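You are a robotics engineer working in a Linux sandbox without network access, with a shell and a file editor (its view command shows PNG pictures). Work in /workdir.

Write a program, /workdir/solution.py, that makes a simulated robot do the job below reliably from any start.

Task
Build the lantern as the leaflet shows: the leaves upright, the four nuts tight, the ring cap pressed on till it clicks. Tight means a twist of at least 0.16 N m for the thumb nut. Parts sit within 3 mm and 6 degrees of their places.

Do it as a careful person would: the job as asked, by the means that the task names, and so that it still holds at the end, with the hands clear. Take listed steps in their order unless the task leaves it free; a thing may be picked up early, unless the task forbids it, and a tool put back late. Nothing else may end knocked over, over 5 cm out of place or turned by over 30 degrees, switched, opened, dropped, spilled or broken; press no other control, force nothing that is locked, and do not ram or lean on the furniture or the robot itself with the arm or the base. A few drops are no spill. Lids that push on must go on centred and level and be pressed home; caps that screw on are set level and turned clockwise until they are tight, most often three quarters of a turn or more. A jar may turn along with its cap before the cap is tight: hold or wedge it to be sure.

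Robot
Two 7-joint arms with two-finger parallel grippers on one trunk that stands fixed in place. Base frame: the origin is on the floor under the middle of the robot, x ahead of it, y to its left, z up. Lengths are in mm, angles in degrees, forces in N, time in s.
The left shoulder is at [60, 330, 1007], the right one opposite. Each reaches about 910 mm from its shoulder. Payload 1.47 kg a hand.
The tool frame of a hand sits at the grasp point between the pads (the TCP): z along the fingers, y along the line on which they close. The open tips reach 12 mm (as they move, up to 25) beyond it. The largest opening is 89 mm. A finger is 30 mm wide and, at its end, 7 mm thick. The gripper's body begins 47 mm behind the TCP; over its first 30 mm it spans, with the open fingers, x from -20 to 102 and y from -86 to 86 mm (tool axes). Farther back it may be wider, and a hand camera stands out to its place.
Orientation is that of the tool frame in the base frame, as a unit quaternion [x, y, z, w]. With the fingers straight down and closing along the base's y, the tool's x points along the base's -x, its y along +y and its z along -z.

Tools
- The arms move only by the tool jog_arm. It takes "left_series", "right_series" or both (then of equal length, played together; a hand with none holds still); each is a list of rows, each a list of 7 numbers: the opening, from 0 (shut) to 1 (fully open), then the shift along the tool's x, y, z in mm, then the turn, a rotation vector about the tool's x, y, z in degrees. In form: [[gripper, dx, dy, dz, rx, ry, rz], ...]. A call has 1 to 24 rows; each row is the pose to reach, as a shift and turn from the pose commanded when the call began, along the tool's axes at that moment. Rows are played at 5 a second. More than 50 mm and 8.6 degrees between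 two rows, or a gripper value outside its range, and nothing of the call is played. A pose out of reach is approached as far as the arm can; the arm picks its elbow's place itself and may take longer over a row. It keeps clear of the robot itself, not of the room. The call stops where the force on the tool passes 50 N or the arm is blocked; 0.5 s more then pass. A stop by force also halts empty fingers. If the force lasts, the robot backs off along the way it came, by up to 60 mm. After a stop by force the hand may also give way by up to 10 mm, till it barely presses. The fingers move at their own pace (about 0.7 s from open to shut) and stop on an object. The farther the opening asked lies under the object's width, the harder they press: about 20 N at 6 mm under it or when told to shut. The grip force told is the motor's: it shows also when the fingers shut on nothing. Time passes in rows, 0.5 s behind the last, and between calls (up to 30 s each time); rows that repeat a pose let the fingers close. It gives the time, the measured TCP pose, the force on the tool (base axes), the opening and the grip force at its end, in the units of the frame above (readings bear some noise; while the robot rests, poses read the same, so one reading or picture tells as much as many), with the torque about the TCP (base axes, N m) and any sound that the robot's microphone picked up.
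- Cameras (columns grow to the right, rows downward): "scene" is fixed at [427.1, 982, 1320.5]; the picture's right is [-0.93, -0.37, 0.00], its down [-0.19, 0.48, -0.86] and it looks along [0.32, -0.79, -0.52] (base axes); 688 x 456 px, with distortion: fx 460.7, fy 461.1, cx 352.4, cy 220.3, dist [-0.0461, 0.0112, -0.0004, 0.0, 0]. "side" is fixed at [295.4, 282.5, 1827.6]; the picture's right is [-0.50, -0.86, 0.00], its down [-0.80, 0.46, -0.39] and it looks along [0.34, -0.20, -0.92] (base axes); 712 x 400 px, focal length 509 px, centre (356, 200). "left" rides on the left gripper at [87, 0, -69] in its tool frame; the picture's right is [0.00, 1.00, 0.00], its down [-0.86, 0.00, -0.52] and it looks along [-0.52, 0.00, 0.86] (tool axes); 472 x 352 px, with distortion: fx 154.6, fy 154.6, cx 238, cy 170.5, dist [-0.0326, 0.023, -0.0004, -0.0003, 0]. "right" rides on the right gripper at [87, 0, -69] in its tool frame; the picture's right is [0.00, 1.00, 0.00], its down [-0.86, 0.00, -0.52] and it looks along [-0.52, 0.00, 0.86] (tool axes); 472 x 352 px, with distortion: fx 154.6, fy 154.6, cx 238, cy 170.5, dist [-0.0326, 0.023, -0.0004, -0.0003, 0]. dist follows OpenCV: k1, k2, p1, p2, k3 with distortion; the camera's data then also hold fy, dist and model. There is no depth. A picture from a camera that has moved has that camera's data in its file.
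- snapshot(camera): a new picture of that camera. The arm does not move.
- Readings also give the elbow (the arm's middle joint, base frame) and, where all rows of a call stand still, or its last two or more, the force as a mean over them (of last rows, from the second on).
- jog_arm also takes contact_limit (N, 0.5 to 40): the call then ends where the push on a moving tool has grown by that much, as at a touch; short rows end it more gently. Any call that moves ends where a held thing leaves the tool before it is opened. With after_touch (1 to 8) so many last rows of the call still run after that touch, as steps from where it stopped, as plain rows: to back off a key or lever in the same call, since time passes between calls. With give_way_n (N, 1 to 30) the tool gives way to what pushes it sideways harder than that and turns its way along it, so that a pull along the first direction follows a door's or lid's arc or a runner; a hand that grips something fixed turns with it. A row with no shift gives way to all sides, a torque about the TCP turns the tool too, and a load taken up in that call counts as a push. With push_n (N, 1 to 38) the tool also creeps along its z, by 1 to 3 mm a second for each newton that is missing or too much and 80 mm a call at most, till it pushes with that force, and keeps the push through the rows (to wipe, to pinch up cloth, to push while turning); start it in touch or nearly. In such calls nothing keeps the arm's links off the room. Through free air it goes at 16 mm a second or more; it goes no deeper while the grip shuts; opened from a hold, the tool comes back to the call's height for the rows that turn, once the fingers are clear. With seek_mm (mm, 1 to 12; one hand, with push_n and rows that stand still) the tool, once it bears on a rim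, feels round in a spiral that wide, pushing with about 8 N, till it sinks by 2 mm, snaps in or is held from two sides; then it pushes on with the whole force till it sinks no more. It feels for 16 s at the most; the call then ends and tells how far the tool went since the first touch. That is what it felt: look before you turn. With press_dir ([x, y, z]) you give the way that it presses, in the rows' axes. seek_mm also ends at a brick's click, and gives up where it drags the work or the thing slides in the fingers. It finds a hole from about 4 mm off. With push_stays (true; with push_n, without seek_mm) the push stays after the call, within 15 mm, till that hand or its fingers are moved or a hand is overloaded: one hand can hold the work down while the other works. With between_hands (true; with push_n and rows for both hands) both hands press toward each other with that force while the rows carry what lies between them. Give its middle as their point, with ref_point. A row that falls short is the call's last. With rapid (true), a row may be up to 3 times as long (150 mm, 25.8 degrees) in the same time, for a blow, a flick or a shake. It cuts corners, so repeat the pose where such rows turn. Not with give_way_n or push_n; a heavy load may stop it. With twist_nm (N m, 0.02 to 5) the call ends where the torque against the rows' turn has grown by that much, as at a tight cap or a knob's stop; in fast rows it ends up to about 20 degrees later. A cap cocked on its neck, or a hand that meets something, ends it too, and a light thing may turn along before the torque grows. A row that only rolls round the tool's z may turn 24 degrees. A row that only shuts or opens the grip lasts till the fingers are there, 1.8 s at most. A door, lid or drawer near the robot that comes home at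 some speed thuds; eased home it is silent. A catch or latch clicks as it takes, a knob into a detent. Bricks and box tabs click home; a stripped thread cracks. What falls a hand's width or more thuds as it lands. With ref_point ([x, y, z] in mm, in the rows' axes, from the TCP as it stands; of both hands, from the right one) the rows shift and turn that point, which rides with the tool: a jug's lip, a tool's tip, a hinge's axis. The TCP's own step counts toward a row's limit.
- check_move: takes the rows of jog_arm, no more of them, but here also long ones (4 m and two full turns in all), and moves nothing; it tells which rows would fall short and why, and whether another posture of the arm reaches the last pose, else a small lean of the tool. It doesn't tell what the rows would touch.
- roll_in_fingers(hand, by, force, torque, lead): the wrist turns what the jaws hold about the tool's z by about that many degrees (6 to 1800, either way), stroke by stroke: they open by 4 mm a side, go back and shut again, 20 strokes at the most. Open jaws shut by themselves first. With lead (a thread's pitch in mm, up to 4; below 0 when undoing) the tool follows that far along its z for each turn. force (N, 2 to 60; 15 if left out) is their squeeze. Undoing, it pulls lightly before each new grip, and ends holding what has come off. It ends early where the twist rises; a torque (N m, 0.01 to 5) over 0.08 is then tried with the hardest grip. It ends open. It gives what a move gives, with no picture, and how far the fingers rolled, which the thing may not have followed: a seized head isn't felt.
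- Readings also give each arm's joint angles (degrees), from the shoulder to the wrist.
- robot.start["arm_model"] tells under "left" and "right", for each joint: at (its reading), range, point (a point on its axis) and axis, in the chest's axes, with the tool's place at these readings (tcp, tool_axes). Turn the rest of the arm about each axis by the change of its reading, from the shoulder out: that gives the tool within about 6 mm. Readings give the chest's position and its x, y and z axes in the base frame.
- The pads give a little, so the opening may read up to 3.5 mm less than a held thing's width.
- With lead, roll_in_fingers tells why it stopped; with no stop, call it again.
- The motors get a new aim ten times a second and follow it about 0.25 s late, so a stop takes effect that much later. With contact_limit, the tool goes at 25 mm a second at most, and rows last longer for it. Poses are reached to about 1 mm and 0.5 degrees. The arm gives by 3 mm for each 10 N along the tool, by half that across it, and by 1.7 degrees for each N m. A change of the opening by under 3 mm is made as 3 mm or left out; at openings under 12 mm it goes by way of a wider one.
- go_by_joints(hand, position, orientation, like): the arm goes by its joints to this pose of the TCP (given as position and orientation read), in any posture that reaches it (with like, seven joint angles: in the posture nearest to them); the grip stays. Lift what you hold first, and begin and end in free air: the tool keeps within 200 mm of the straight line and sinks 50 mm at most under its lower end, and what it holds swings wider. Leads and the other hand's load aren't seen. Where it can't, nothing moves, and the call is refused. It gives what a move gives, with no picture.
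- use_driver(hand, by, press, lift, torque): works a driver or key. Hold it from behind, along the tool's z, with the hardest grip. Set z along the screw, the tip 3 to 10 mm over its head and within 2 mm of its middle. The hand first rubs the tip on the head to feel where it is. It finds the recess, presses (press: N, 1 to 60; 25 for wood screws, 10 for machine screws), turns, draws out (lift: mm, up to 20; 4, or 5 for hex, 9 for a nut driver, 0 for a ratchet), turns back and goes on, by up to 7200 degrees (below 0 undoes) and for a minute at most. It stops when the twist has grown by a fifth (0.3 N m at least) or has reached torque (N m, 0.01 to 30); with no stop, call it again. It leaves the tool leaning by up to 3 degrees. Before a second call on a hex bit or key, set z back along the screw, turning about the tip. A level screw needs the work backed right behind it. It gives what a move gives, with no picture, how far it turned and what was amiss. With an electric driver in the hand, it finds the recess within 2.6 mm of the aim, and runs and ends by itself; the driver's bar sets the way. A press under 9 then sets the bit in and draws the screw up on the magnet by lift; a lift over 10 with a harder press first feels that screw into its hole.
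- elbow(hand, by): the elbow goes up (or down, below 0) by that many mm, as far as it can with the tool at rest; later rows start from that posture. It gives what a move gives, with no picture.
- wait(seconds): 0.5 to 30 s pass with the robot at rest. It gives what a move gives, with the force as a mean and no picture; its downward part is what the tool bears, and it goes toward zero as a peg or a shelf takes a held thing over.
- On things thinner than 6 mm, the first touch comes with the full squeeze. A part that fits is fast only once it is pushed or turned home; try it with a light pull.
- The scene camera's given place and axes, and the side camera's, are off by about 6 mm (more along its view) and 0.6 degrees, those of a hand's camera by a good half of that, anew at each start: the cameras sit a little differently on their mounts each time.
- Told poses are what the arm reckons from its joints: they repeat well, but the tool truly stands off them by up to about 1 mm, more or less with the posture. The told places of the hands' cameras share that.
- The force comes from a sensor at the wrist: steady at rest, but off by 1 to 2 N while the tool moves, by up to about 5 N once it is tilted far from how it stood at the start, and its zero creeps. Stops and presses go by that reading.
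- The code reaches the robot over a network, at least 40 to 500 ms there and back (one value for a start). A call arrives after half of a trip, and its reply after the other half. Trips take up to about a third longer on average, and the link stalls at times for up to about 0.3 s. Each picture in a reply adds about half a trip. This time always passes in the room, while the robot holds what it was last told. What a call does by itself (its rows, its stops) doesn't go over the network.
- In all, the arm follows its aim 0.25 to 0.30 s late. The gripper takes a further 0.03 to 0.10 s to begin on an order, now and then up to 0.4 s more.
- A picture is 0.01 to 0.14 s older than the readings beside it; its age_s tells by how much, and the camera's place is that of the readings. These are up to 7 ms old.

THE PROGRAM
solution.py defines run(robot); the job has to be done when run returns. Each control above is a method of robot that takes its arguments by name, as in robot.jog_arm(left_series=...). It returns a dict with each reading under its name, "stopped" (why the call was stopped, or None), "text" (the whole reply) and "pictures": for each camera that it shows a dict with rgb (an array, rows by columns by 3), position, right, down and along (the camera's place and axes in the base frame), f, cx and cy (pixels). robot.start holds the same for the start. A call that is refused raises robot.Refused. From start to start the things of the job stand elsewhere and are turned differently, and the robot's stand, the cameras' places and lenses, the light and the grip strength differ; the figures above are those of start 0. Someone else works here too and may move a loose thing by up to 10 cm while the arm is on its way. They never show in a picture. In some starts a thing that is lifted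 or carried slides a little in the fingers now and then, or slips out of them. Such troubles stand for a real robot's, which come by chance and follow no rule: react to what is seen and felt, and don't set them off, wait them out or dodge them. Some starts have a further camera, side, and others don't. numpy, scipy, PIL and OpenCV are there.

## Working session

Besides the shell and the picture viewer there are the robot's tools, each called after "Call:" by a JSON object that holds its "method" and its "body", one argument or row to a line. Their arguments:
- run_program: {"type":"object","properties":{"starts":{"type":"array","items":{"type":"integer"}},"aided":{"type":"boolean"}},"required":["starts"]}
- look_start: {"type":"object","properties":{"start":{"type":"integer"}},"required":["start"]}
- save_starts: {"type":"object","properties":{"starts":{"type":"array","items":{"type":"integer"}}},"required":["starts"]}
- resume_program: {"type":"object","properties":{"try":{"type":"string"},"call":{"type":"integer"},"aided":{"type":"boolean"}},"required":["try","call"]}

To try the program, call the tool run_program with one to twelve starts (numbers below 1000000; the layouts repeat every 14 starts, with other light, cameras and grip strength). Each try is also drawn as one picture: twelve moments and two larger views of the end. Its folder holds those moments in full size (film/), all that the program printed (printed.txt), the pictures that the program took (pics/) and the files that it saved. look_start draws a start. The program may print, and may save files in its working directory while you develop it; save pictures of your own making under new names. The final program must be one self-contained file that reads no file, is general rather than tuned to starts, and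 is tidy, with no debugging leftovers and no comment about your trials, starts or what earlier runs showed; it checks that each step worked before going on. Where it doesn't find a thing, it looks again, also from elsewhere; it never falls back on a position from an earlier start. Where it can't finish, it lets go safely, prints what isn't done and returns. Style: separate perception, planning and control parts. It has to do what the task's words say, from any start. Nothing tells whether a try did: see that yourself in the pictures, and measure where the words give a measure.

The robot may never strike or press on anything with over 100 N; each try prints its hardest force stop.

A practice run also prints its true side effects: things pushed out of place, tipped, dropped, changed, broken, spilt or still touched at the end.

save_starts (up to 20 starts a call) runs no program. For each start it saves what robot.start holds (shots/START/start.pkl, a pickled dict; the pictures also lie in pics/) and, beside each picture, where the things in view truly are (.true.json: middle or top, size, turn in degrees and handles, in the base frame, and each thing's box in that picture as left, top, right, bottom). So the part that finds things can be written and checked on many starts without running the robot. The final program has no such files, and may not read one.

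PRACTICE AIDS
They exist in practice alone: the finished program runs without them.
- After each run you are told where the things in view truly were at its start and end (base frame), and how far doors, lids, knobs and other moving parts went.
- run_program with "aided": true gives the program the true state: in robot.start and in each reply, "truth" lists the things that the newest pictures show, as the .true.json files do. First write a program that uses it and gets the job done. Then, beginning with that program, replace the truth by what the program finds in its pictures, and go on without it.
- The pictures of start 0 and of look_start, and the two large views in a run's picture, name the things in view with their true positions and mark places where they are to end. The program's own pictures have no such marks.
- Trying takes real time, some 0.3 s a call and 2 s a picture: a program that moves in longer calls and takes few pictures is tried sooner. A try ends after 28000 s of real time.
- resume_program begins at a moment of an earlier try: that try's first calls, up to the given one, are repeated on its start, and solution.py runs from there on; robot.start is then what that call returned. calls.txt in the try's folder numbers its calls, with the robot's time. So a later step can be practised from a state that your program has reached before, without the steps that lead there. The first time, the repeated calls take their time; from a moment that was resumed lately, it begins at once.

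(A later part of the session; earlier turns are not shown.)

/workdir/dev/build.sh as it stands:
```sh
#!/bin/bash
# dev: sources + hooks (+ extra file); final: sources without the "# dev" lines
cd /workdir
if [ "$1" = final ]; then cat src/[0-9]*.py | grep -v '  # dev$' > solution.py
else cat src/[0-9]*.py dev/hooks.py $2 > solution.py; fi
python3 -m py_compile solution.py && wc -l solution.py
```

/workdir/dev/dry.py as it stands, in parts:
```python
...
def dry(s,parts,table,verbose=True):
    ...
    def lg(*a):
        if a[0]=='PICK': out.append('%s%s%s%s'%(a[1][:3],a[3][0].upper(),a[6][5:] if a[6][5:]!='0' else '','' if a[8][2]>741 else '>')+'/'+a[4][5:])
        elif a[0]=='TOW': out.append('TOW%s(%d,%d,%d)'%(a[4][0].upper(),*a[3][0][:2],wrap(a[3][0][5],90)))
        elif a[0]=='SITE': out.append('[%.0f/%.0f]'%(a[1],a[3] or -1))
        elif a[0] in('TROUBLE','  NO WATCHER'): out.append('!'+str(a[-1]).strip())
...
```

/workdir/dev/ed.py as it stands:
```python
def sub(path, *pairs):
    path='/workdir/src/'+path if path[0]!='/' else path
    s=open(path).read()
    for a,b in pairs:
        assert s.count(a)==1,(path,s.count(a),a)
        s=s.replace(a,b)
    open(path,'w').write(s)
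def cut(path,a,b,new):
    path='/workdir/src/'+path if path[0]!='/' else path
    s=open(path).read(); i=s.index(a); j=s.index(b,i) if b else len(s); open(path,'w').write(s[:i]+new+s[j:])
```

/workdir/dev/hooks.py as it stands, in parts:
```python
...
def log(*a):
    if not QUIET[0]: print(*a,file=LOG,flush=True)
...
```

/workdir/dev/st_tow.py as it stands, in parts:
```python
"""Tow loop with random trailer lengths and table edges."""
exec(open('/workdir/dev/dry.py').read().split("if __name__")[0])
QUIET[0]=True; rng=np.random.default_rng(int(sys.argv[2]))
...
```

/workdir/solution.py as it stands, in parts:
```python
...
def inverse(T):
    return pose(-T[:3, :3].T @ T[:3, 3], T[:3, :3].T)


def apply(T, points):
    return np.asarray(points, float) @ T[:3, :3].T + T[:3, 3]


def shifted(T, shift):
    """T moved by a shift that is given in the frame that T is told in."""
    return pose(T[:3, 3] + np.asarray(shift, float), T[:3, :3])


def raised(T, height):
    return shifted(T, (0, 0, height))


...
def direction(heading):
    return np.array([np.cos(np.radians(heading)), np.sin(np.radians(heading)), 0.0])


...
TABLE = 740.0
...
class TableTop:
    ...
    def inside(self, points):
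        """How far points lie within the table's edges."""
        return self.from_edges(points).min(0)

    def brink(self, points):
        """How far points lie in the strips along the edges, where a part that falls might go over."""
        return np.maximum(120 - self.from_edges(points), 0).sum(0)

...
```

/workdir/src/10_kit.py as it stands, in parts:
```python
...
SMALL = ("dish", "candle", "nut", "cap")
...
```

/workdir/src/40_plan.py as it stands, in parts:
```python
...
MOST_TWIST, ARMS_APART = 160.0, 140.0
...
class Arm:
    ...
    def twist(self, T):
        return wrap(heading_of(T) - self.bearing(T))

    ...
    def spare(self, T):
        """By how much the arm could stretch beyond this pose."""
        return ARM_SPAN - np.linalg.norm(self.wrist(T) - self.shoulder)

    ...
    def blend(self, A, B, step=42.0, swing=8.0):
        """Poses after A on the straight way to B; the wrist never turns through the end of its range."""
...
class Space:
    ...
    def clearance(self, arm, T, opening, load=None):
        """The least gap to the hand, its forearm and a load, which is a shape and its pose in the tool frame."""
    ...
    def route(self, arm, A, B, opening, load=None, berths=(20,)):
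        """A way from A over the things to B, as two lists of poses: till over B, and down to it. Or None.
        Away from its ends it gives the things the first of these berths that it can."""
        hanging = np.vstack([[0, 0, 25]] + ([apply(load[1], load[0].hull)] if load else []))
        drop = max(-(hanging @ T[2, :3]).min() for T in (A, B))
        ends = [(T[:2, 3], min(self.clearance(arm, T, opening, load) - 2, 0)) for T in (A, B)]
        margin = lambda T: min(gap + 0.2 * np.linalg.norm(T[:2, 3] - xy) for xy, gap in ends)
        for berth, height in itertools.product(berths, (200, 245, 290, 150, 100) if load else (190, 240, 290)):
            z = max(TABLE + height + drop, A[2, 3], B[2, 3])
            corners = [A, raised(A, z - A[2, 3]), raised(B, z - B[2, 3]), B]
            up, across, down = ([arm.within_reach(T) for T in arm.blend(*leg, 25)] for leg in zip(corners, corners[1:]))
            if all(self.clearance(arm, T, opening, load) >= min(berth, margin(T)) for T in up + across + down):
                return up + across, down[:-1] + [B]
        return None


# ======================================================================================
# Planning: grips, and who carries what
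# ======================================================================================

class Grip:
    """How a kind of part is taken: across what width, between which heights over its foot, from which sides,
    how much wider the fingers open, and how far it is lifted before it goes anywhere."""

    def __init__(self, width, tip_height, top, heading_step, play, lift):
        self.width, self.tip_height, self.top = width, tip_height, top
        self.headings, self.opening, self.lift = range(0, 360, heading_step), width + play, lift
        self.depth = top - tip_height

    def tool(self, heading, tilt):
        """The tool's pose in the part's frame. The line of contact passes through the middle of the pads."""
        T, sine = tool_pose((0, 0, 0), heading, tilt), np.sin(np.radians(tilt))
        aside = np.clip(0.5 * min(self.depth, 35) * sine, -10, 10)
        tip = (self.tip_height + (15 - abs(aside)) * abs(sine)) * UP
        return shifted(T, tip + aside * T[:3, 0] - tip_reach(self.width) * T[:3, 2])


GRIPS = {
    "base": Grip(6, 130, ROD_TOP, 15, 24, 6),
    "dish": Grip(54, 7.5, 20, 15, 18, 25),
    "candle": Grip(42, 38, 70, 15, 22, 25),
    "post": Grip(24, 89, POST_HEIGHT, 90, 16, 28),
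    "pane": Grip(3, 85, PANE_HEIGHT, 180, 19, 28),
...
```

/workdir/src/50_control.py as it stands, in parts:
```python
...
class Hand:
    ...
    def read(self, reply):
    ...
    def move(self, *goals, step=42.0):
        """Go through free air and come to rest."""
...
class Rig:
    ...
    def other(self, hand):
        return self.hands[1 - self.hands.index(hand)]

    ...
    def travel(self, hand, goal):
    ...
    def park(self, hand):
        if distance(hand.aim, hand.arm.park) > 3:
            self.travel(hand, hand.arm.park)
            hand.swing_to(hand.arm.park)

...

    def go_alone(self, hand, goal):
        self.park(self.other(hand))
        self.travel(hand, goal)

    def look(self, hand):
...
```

```bash
cd /workdir; cat src/70_job.py
```

```text
# ======================================================================================
# The job
# ======================================================================================

ATTEMPTS = 6
MOST_DETOURS = 6
MOST_CLOSE_LOOKS = 5
WORTH_A_TOW = 20.0
CLEAR_LEAD = 0.5
UNDERFOOT = -100 * UP


class Job:
    """The leaflet's steps, each tried anew after a fresh look if it fails."""

    def __init__(self, robot):
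        self.robot, self.scene = robot, Scene()
        self.rig = Rig(robot, self.scene)
        self.handling = Handling(self.rig)
        self.survey, self.studied, self.lost_at = [], set(), None
        self.foot_side = np.zeros(3)

    def build(self):
        for hand in self.rig.hands:
            hand.swing_to(hand.arm.park)
        self.persist(self.bring_base_in)
        while self.scene.next_kind():
            self.persist(self.fit_one, self.scene.next_kind())
        self.rig.park_both()

    def persist(self, step, *arguments):
        for attempts_left in reversed(range(ATTEMPTS)):
            try:
                checkpoint(self, step.__name__, arguments)  # dev
                if not self.survey:
                    self.take_stock()
                return step(*arguments)
            except (Trouble, self.robot.Refused) as trouble:
                log('TROUBLE', repr(trouble))  # dev
                self.survey = []
                if not attempts_left:
                    raise

    def take_stock(self):
        """Find the lantern and all parts that are still needed, looking from elsewhere while one is lacking."""
        self.clear_hands()
        scene, views, examined = self.scene, [], []
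        for _ in range(3):
            views += self.rig.survey()
            self.follow_up(scene.update(views), views, examined)
            if scene.lantern and not any(scene.lacking(kind) for kind in SEATS):
                break
            if self.lost_at is not None:
                views += self.rig.look_at(self.lost_at)
                self.lost_at = None
        if not scene.lantern:
            raise Trouble("the base isn't to be found")
        self.survey, self.lost_at = views, None
        log('STOCK', 'base', p6(scene.lantern.pose), {k: scene.lacking(k) for k in SEATS if scene.lacking(k)}, 't', self.rig.hands[1].reply['t'])  # dev
        stock_log(self, views)  # dev

    def follow_up(self, leads, views, examined):
        """Look closely at parts that seem to be at new places, and judge them anew. Adds to `views` and `examined`."""
        while leads and len(examined) < MOST_CLOSE_LOOKS:
            part = leads.pop(0)
            if all(np.linalg.norm(part.middle - place) > 35 for place in examined):
                log('EXAMINE', part.kind, part.middle, 'lean %.0f' % lean_of(part.pose))  # dev
                views += self.rig.examine(part)
                examined.append(part.middle)
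                self.scene.loose = [other for other in self.scene.loose if other is not part]
                if self.scene.lacking(part.kind):
                    fresh = self.scene.search(views, part.kind)
                    leads = fresh + [lead for lead in leads if lead.kind != part.kind or lead in self.scene.loose]

    def study(self, parts):
        """Take a closer look at the first of these posts or panes and at those beside it: where just they stand,
        and where the grooves are."""
        parts = [part for part in parts if distance(part.pose, parts[0].pose) < 200]
        middle, scenery = np.array([*np.mean([part.xy for part in parts], 0), TABLE + 70]), self.scene.things()
        views = list(self.survey)
        for count in (3, 5):
            views += self.rig.look_at(middle, count)
            fit(views, {part: freedom_of(part) for part in parts}, scenery, (2, 1.5), dict.fromkeys(views, ARM_SLACK))
            leads = [orient_post(views, part, scenery) for part in parts if part.kind == "post"]
            log('  leads', np.array(leads))  # dev
            if min(leads, default=1) > CLEAR_LEAD:
                break
        self.studied.update(parts)

    def choose_tow(self, needed_only):
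        """The best tow of the base that a hand can make, with the arm and its hold; None if the base may stay."""
        scene, arms = self.scene, self.rig.arms
        racked = {kind: [part.pose[:3, 3] for part in scene.supply(kind) or [scene.lantern]] for kind in RACKED}
        suppliers = {kind: min(arms, key=lambda arm: arm.range_to(racked[kind]).max()) for kind in RACKED}
        cost_of = lambda site: site_cost(site, arms, suppliers, scene.table)
        now = cost_of(scene.lantern.pose)
        if needed_only and now < UNFIT:
            return None
        fixed = self.rig.planning_space(scene.lantern, *scene.small())
        tows = plan_tows(scene.lantern, cost_of, fixed, scene.small())
        log('SITE', now, 'best', tows and tows[0][0], len(tows))  # dev
        for cost, tow in tows[:120]:
            grip = cost + WORTH_A_TOW < now and plan_rod_grip(arms, self.rig.planning_space(), scene.lantern, tow)
            if grip:
                return (tow, *grip)
        if now >= UNFIT:
            raise Trouble("the base can't be brought within reach")
        return None

    def bring_base_in(self):
        """Draw the base to where the hands reach all of its seats, unless it stands there already."""
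        towed_once = False
        for _ in range(MOST_DETOURS):
            choice = self.choose_tow(needed_only=towed_once)
            if not choice:
                return
            if self.clear_lane(choice[0]):
                self.handling.tow(*choice)
                towed_once = True
            self.take_stock()
        raise Trouble("the base doesn't come within reach")

    def clear_lane(self, tow):
        """Put the small parts aside that are in the way of a tow. If one has fallen, see to that first and tell
        that the lane isn't clear yet."""
        parts = tow.in_the_way(self.scene.small())
        fallen = [part for part in parts if part.fallen]
        if self.stand_one_up(fallen) or self.drag_one_clear(fallen):
            return False
        for part in parts:
            plan = not part.fallen and plan_aside(Planner(self.rig.arms, self.rig.planning_space(part), part), tow.room)
            if plan:
                self.handling.carry(plan)
            elif self.drag_one_clear([part]):
                return False
            else:
                raise Trouble(f"the {part.kind} can't be put aside")
        return True

    def fit_one(self, kind):
        """Mount one more part of a kind. What has fallen is stood up first."""
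        scene = self.scene
        for _ in range(MOST_DETOURS):
            if not scene.open_seats[kind]:
                return
            for part in scene.supply(kind):
                if scene.seat_under(part) is not None:
                    return self.handling.finish(part, scene.seat_under(part))
            if not self.stand_one_up(scene.supply(kind)):
                if self.mount_one(kind):
                    return
                if not self.drag_one_clear(scene.supply(kind)):
                    break
            self.take_stock()
        if not scene.supply(kind):
            raise Trouble(f"no {kind} is to be found")
        raise Trouble(f"there is no way to bring the {kind} to its place")

    def stand_one_up(self, parts):
        """Stand a fallen one of these parts up, or get it one step nearer to that. Tells whether one could be taken."""
        for part in [part for part in parts if part.fallen and part.kind in RIGHTINGS]:
            for where in likely_poses(part, self.foot_side):
                part.pose = where
                plan = plan_righting(self.rig.arms, self.rig.planning_space(part), part)
                if plan:
                    self.handling.turn_over(plan)
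                    self.foot_side = apply(plan.goal, UNDERFOOT)
                    return True
        return False

    def drag_one_clear(self, parts):
        """Slide one of these parts, which the fingers can't get round, into the open. Tells whether there was one."""
        for part in parts:
            low = part.fallen or part.kind in ("nut", "dish")
            plan = low and plan_drag(self.rig.arms, self.rig.planning_space(part), part)
            if plan:
                self.handling.drag(part, *plan)
                return True
        return False

    def mount_one(self, kind):
        """Mount a part that stands, by way of a spot on the table if one grip won't do. Tells if there was a way."""
        scene, fitting = self.scene, FITTINGS[kind]
        parts = [part for part in scene.supply(kind) if not part.fallen]
        while kind in RACKED and not self.studied.issuperset(parts):
            self.study([part for part in parts if part not in self.studied])
        for relays_made in range(3 if parts else 0):
            planners = [Planner(self.rig.arms, self.rig.planning_space(part), part) for part in parts]
            goals = [scene.lantern.pose @ seat for seat in scene.open_seats[kind]]
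            i, j, plan = pair_up(planners, goals, fitting)
            relay = None if plan and relays_made else plan_relay(planners[i], goals[j], fitting, plan)
            if relay:
                self.handling.carry(relay)
            elif plan:
                self.handling.mount(plan)
                return True
        return False

    def clear_hands(self):
        """Put back what is still held, and park both hands."""
        for hand in self.rig.hands:
            hand.refresh()
            if hand.load and hand.width < GRIPS[hand.load.kind].width / 2:
                self.scene.loose.remove(hand.load)
                self.foot_side = apply(hand.at @ hand.load.pose, UNDERFOOT)
                hand.load, self.lost_at = None, np.array([*hand.at[:2, 3], TABLE + 20])
        for hand in self.rig.hands:
            if hand.load:
                self.handling.put_back(hand)
        self.rig.park_both()

    def withdraw(self):
        """Get the hands empty and clear when the job can't go on. Tells whether they are."""
        for attempt in range(3):
            try:
                for hand in self.rig.hands:
                    if hand.load and attempt:
                        self.handling.abandon(hand)
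                self.clear_hands()
                return True
            except (Trouble, self.robot.Refused):
                continue
        return False

    def left_to_do(self):
        counts = [f"{len(seats)} x {kind}" for kind, seats in self.scene.open_seats.items() if seats]
        return ", ".join(counts) or "nothing"


def run(robot):
    job = Job(robot)
    try:
        job.build()
        print("The lantern is built.")
    except (Trouble, robot.Refused) as trouble:
        print(f"Stopped: {trouble}. Not mounted: {job.left_to_do()}.")
        if not job.withdraw():
            print("The hands aren't clear of the table.")
```

```bash
cd /workdir; rm -rf dev/old/src_v10; cp -r src dev/old/src_v10; cp solution.py dev/old/solution_v10.py
cat > /tmp/e.py <<'E'
exec(open('/workdir/dev/ed.py').read())
sub('40_plan.py',('''                return up + across, down[:-1] + [B]
        return None
''','''                return up + across, down[:-1] + [B]
        return None

    def ways_in(self, arm, A, opening, load, slack):
        """Low ways for a load that hangs by an edge of the table to a clear place farther in, each as its two
        corners, the best first. The load may have slid down in the fingers by `slack`."""
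        shape, where = load[0], raised(A @ load[1], -slack)
        shifts = np.array([far * direction(heading) for far in range(40, 170, 30) for heading in range(0, 360, 15)])
        spots = A[:3, 3] + shifts
        room = KDTree(self.points[:, :2]).query(spots[:, :2])[0] - shape.radius
        gains = (self.table.brink(A[:3, 3]) - self.table.brink(spots)
                 - 0.4 * np.maximum(50 - room, 0) - 0.1 * np.linalg.norm(shifts, axis=1))
        least = max(TABLE + 12 - apply(where, shape.hull)[:, 2].min(), 0)
        options = [(gain - 0.25 * rise, least + rise, shift) for gain, shift in zip(gains, shifts)
                   for rise in (0, 20, 50, 90)]
        for gain, rise, shift in sorted(options, key=lambda option: -option[0]):
            if gain < 10:
                return
            first, second = raised(A, rise), raised(shifted(A, shift), rise)
            if min(arm.spare(first), arm.spare(raised(second, 150))) > 0 and abs(arm.twist(second)) < MOST_TWIST:
                gaps = (self.clearance(arm, T, opening, (shape, inverse(A) @ where))
                        for T in [first] + arm.blend(first, second, 10))
                if all(gap > 8 for gap in gaps):
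                    yield first, second
'''))
sub('50_control.py',('''    def go_alone(self, hand, goal):
        self.park(self.other(hand))
        self.travel(hand, goal)
''','''    def leave_brink(self, hand, goal):
        """Take the load away from the table's edge before it is raised on its way to `goal`."""
        space, load = self.space(), (hand.load.shape, hand.load.pose)
        ways = space.ways_in(hand.arm, hand.aim, hand.width, load, GRIPS[hand.load.kind].depth)
        for corners in itertools.islice(ways, 5):
            if space.route(hand.arm, corners[-1], goal, hand.width, load):
                log('  WAY IN', hand.load.kind, 'inside %.0f -> %.0f' % (space.table.inside(hand.aim[:3, 3]), space.table.inside(corners[-1][:3, 3])), 'by', corners[-1][:3, 3] - hand.aim[:3, 3])  # dev
                for corner in corners:
                    hand.move(corner, step=20)
                return
        log('  no way in', hand.load.kind, 'inside %.0f' % space.table.inside(hand.aim[:3, 3]))  # dev

    def go_alone(self, hand, goal):
        self.park(self.other(hand))
        if hand.load and hand.load.kind in TUMBLERS:
            self.leave_brink(hand, goal)
        self.travel(hand, goal)
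'''))
E
python3 /tmp/e.py; grep -n "^SMALL\|^RACKED\|^RESTS_AT" src/*.py; grep -n "def direction" -A4 src/*.py; cat dev/load.py | head -20
```

```text
src/10_kit.py:203:RACKED = ("post", "pane")
src/10_kit.py:204:SMALL = ("dish", "candle", "nut", "cap")
src/10_kit.py:220:RESTS_AT = {"nut": 5.5, "cap": 1.0}
src/00_head.py:76:def direction(heading):
src/00_head.py-77-    return np.array([np.cos(np.radians(heading)), np.sin(np.radians(heading)), 0.0])
src/00_head.py-78-
src/00_head.py-79-
src/00_head.py-80-def distance(A, B):
import sys,pickle,glob,time
sys.path.insert(0,'/workdir/dev')
for f in sorted(glob.glob('/workdir/src/[0-9]*.py')): exec(compile(open(f).read(),f,'exec'))
OFFLINE=True
exec(open('/workdir/dev/hooks.py').read())
from truth import truth
np.set_printoptions(precision=2,suppress=True,linewidth=200)
MOUNT=pose((87,0,-69),np.array([[0,1,0],[-0.8554,0,-0.518],[-0.518,0,0.8554]]).T)
NM={'lantern base':'base','lantern roof':'roof','corner post':'post','thumb nut':'nut','candle dish':'dish','lantern candle':'candle','ring cap':'cap','leaf pane':'pane'}
def true_parts(s): return [Part(NM[t['name']],upright(*t['centre'][:2],t['foot_top_z'][0],t['yaw'])) for t in truth(s%14)]
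def survey_views(s,run='004'):
    cams={n:Camera(n) for n in ('left','right','scene')}; vs=[]
    for side,pic in pickle.load(open(f'/workdir/runs/{run}_start{s}/survey.pkl','rb')):
        vs.append(View(cams[side],pic,{side:told_pose(pic)@inverse(MOUNT)} if side!='scene' else {},{side:88.8}))
    for c in cams.values(): learn_table_tint(c,[v for v in vs if v.camera is c])
    return vs
def overlay(v,parts,scenery=(),k=2,reach=2.5):
    im=cv2.resize(np.clip(v.image,0,255).astype(np.uint8)[:,:,::-1],None,fx=k,fy=k,interpolation=cv2.INTER_CUBIC).copy()
    ob=v.obstacles(dict.fromkeys([*parts,*scenery]))
    for p in parts:
```

```bash
cd /workdir; cat > /tmp/e.py <<'E'
exec(open('/workdir/dev/ed.py').read())
sub('10_kit.py',('''SMALL = ("dish", "candle", "nut", "cap")
''','''SMALL = ("dish", "candle", "nut", "cap")
TUMBLERS = (*SMALL, "post")
'''))
sub('/workdir/dev/dry.py',('''        elif a[0]=='TOW':''','''        elif a[0]=='  WAY IN': out.append('{%s %s}'%(a[2][7:].replace(' ',''),','.join('%.0f'%v for v in a[4])))
        elif a[0]=='  no way in' and float(a[2][7:])<95: out.append('{STAY %s}'%a[2][7:])
        elif a[0]=='TOW':'''))
E
python3 /tmp/e.py; nproc; ls /tmp/stock*.pkl; export OMP_NUM_THREADS=1; time (for g in "0 1 2 3" "4 5 6 7" "8 9 10" "11 12 13"; do python3 dev/dry.py $g > /tmp/dry_${g// /_}.txt 2>&1 & done; wait); cat /tmp/dry_*_*.txt
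```

```text
2
/tmp/stock1.pkl
/tmp/stock11.pkl
/tmp/stock2.pkl
/tmp/stock3.pkl
/tmp/stock4.pkl
/tmp/stock5.pkl
/tmp/stock6.pkl
/tmp/stock7.pkl
/tmp/stock8.pkl
/tmp/stock9.pkl
0 OK 133s [2473/92] canL>/1 {59->127 68,18,19} nutL>/1 {100->135 35,20,0} nutR>/2 nutL>/3 TOWR(598,110,27) disL/15 canL/12 {59->120 61,-35,19} posR6/10 posR30/18 posR/19 posR30/22 {STAY 93} panL/12 panL/12 panL/14 panL/6 rooR12/9 nutL/17 {89->124 35,61,0} nutL/19 {44->124 80,139,0} nutR/19 {44->144 100,0,0} nutL36>/22 nutL/23 capL/6
1 OK 136s [1561/68] nutL6>/8 nutR>/3 {71->91 20,-35,0} canL>/0 {28->120 92,-92,39} TOWL(593,141,-18) disL/14 canL/8 {44->198 155,-41,39} posR12/22 posR24/17 posR36/40 posR>/4 posL/8 panL6/17 panL12/18 panL12/17 panL6/10 rooR18/14 nutL/17 nutR/20 nutL/23 {74->123 49,-49,0} nutL6>/9 nutL/19 capL/2 {70->120 49,-49,0}
2 OK 135s [2894/90] disL>/2 nutR>/9 nutL>/1 {36->136 100,0,0} nutL>/2 {51->121 70,0,0} TOWL(580,57,21) disL/15 canL/13 posR/9 posR/7 posR18/14 posR24/21 panL/13 panL/4 panL/15 panL6/9 rooR/5 nutR/21 nutL/21 nutL/33 {43->130 87,50,50} nutR24>/19 nutL/24 capL/2 {88->138 50,87,0}
3 OK 97s [2340/92] disL>/2 {89->128 39,10,0} nutR>/3 {98->138 40,0,0} nutL>/3 {103->123 20,-35,0} canL>/1 TOWL(586,49,-41) disL/14 canL/9 {45->132 87,50,19} posR/8 posR/3 posR24/19 posR6>/7 posL/6 {45->113 68,18,20} panL/12 panL/5 panL/13 panL/15 rooR/5 nutL/17 {60->121 61,35,20} nutR/21 nutL/22 {56->91 35,-20,0} nutR12>/11 nutL/25 {45->85 40,0,0} capL/2 {78->120 41,155,0}
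11 OK 89s [2467/71] disL>/0 {64->131 68,-18,0} nutR>/2 {44->144 100,0,0} nutL>/0 {66->136 70,0,0} TOWL(592,23,-16) disL/14 {60->127 68,-18,0} canL/11 posR/8 {51->122 71,71,34} posR6/7 {60->125 65,-113,34} posR12/13 posR30/22 panL/9 panL6/21 panL6/17 panL12/24 rooR48/36 nutL/18 {45->170 126,-34,0} nutL/18 nutL/21 nutR/22 capL/4 {94->121 -28,-28,0}
12 OK 151s [1687/87] nutL>/1 {61->110 49,-49,0} nutL>/1 {STAY 74} TOWL(581,53,-39) disL30>/20 disL/14 canL/13 posR/9 posR/8 posR24/15 {44->183 80,139,34} posR18/16 {75->121 -18,68,34} panL/12 panL/5 panL/12 panL/12 rooR/6 nutL/17 nutL/17 {74->123 49,49,0} nutR/20 {35->135 100,0,0} nutR36>/21 nutL/21 {59->98 39,-10,0} capL12/10
13 OK 146s [3248/92] disL>/1 nutL>/1 nutR12>/13 nutL>/2 {104->144 40,0,0} nutL>/2 TOWL(598,79,27) disL/15 {74->113 39,10,50} canL/13 posR/8 {49->136 50,87,34} posR6/11 {66->133 -18,68,34} posR24/15 {-1->124 -34,126,34} posR24/19 {-12->118 0,130,34} panL6/17 panL6/9 panL12/17 panL12/12 rooR6/8 nutL/17 {44->144 100,0,0} nutL/19 {104->124 20,-35,0} nutL/22 {59->98 39,-10,0} nutL/26 {104->132 28,28,0} capL/3
4 OK 197s [2683/91] disL>/0 {32->119 87,-50,0} nutL>/2 nutL>/2 {58->119 61,35,0} TOWL(577,28,43) disL/14 {62->148 87,50,0} canL/11 posR/9 posR/5 posR18/14 posR12/15 panL/12 panL/3 panL/14 panL/15 rooR/3 nutL/18 {47->127 80,139,0} nutL/22 {32->118 87,50,20} nutR/28 nutR12>/10 nutL/25 {32->128 97,26,20} capL/2 {86->120 35,-20,0}
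5 OK 122s [1906/61] nutR>/2 {48->118 70,0,90} nutL>/3 {53->124 71,71,90} TOWL(598,110,27) disL42>/52 disL/17 canL/9 {52->120 68,-18,39} posR/9 posR6/24 posR24/17 posR30/25 panL/11 panL/5 panL/10 panL/4 rooR12/9 nutR/19 {91->126 35,61,0} nutL/20 nutL/21 nutR48>/30 nutL/24 capL/3
6 OK 94s [1856/67] disL>/0 nutL>/1 {STAY 90} nutL>/2 {57->122 65,113,0} TOWL(597,183,26) disL/14 {60->160 100,0,50} canL/11 {84->118 35,-20,39} posR18/19 posR12/9 posR30/27 posL30/42 panL/13 panL/6 panL6/17 panL6/9 rooL18/12 nutL/19 nutL/19 {35->127 92,92,0} nutL/19 {28->120 92,-92,0} nutL/21 {60->120 61,-35,0} capL/2 {85->123 39,-10,0}
7 OK 47s [1131/49] TOWR(559,-50,7) disL12>/12 {101->121 -35,-20,0} disL/15 canL6>/9 canL/11 posR/8 posR/5 posR/8 posR6/11 panL/14 panL/5 panL12/18 panL12/13 rooR30/31 nutL/19 nutL/20 nutL/20 {69->118 49,-49,0} nutR/41 capL/2 {56->136 80,-139,0}
8 OK 162s [3510/175] disL>/3 {60->152 92,-92,20} nutL12>/10 nutR>/5 nutL>/2 {92->120 28,-28,0} TOWL(606,57,43) disL/16 {62->129 18,-68,20} canL/13 {81->116 35,-20,19} posR/10 posR/7 {64->151 87,50,34} posR24/15 {49->163 113,113,34} posR24/18 panL6/13 panL12/24 panL6/34 panL6/8 rooR6/7 nutL/19 {39->119 80,-139,0} nutL/20 nutR/20 {39->139 100,0,0} nutR30>/19 nutL/31 {39->109 70,0,0} capL/2 {91->126 35,20,0}
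9 OK 106s [1323/51] nutL>/2 {68->139 71,71,90} TOWL(598,159,19) disL/14 {89->124 35,-20,0} canL/12 posR30/21 posR12/22 posR18/21 posR18>/12 posL/11 panL/12 panL/5 panL/13 panL/6 rooR18/13 nutL/19 {36->123 87,-50,0} nutL/22 nutL/27 nutL/30 {105->145 40,0,0} capL/2 {STAY 79}
10 OK 151s [1729/97] disL>/2 {59->120 61,-35,90} nutR>/3 nutL>/2 {89->109 20,-35,0} TOWL(604,109,-31) disL/16 {STAY 59} canL/10 posR/13 posR24/21 {90->139 -87,50,34} posR24/28 posR30/28 {74->229 41,155,34} panL/12 panL/12 panL/13 panL/11 rooL12/10 nutL/18 nutR/19 nutL12>/8 {43->104 61,-35,0} nutL/19 {74->114 40,0,0} nutR12>/9 nutL/22 capL/2 {97->125 28,28,0}
real	8m23.962s
user	15m50.335s
sys	0m5.892s
```

```bash
cd /workdir; cat > /tmp/e.py <<'E'
exec(open('/workdir/dev/ed.py').read())
sub('70_job.py',('''                if not attempts_left:
                    raise
''','''                if not attempts_left:
                    raise
                print(f"Looking again, since {trouble}.")
'''))
E
python3 /tmp/e.py; dev/build.sh final; awk 'length>120' solution.py | wc -l; grep -c "# dev" solution.py; python3 -m pyflakes solution.py 2>&1 | head; diff dev/old/solution_v10.py solution.py
```

```text
2747 solution.py
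0
0
python3.13: No module named pyflakes
295a296
> TUMBLERS = (*SMALL, "post")
1401a1403,1424
>     def ways_in(self, arm, A, opening, load, slack):
>         """Low ways for a load that hangs by an edge of the table to a clear place farther in, each as its two
>         corners, the best first. The load may have slid down in the fingers by `slack`."""
>         shape, where = load[0], raised(A @ load[1], -slack)
>         shifts = np.array([far * direction(heading) for far in range(40, 170, 30) for heading in range(0, 360, 15)])
>         spots = A[:3, 3] + shifts
>         room = KDTree(self.points[:, :2]).query(spots[:, :2])[0] - shape.radius
>         gains = (self.table.brink(A[:3, 3]) - self.table.brink(spots)
>                  - 0.4 * np.maximum(50 - room, 0) - 0.1 * np.linalg.norm(shifts, axis=1))
>         least = max(TABLE + 12 - apply(where, shape.hull)[:, 2].min(), 0)
>         options = [(gain - 0.25 * rise, least + rise, shift) for gain, shift in zip(gains, shifts)
>                    for rise in (0, 20, 50, 90)]
>         for gain, rise, shift in sorted(options, key=lambda option: -option[0]):
>             if gain < 10:
>                 return
>             first, second = raised(A, rise), raised(shifted(A, shift), rise)
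>             if min(arm.spare(first), arm.spare(raised(second, 150))) > 0 and abs(arm.twist(second)) < MOST_TWIST:
>                 gaps = (self.clearance(arm, T, opening, (shape, inverse(A) @ where))
>                         for T in [first] + arm.blend(first, second, 10))
>                 if all(gap > 8 for gap in gaps):
>                     yield first, second
> 
2080a2104,2113
>     def leave_brink(self, hand, goal):
>         """Take the load away from the table's edge before it is raised on its way to `goal`."""
>         space, load = self.space(), (hand.load.shape, hand.load.pose)
>         ways = space.ways_in(hand.arm, hand.aim, hand.width, load, GRIPS[hand.load.kind].depth)
>         for corners in itertools.islice(ways, 5):
>             if space.route(hand.arm, corners[-1], goal, hand.width, load):
>                 for corner in corners:
>                     hand.move(corner, step=20)
>                 return
> 
2082a2116,2117
>         if hand.load and hand.load.kind in TUMBLERS:
>             self.leave_brink(hand, goal)
2520a2556
>                 print(f"Looking again, since {trouble}.")
```

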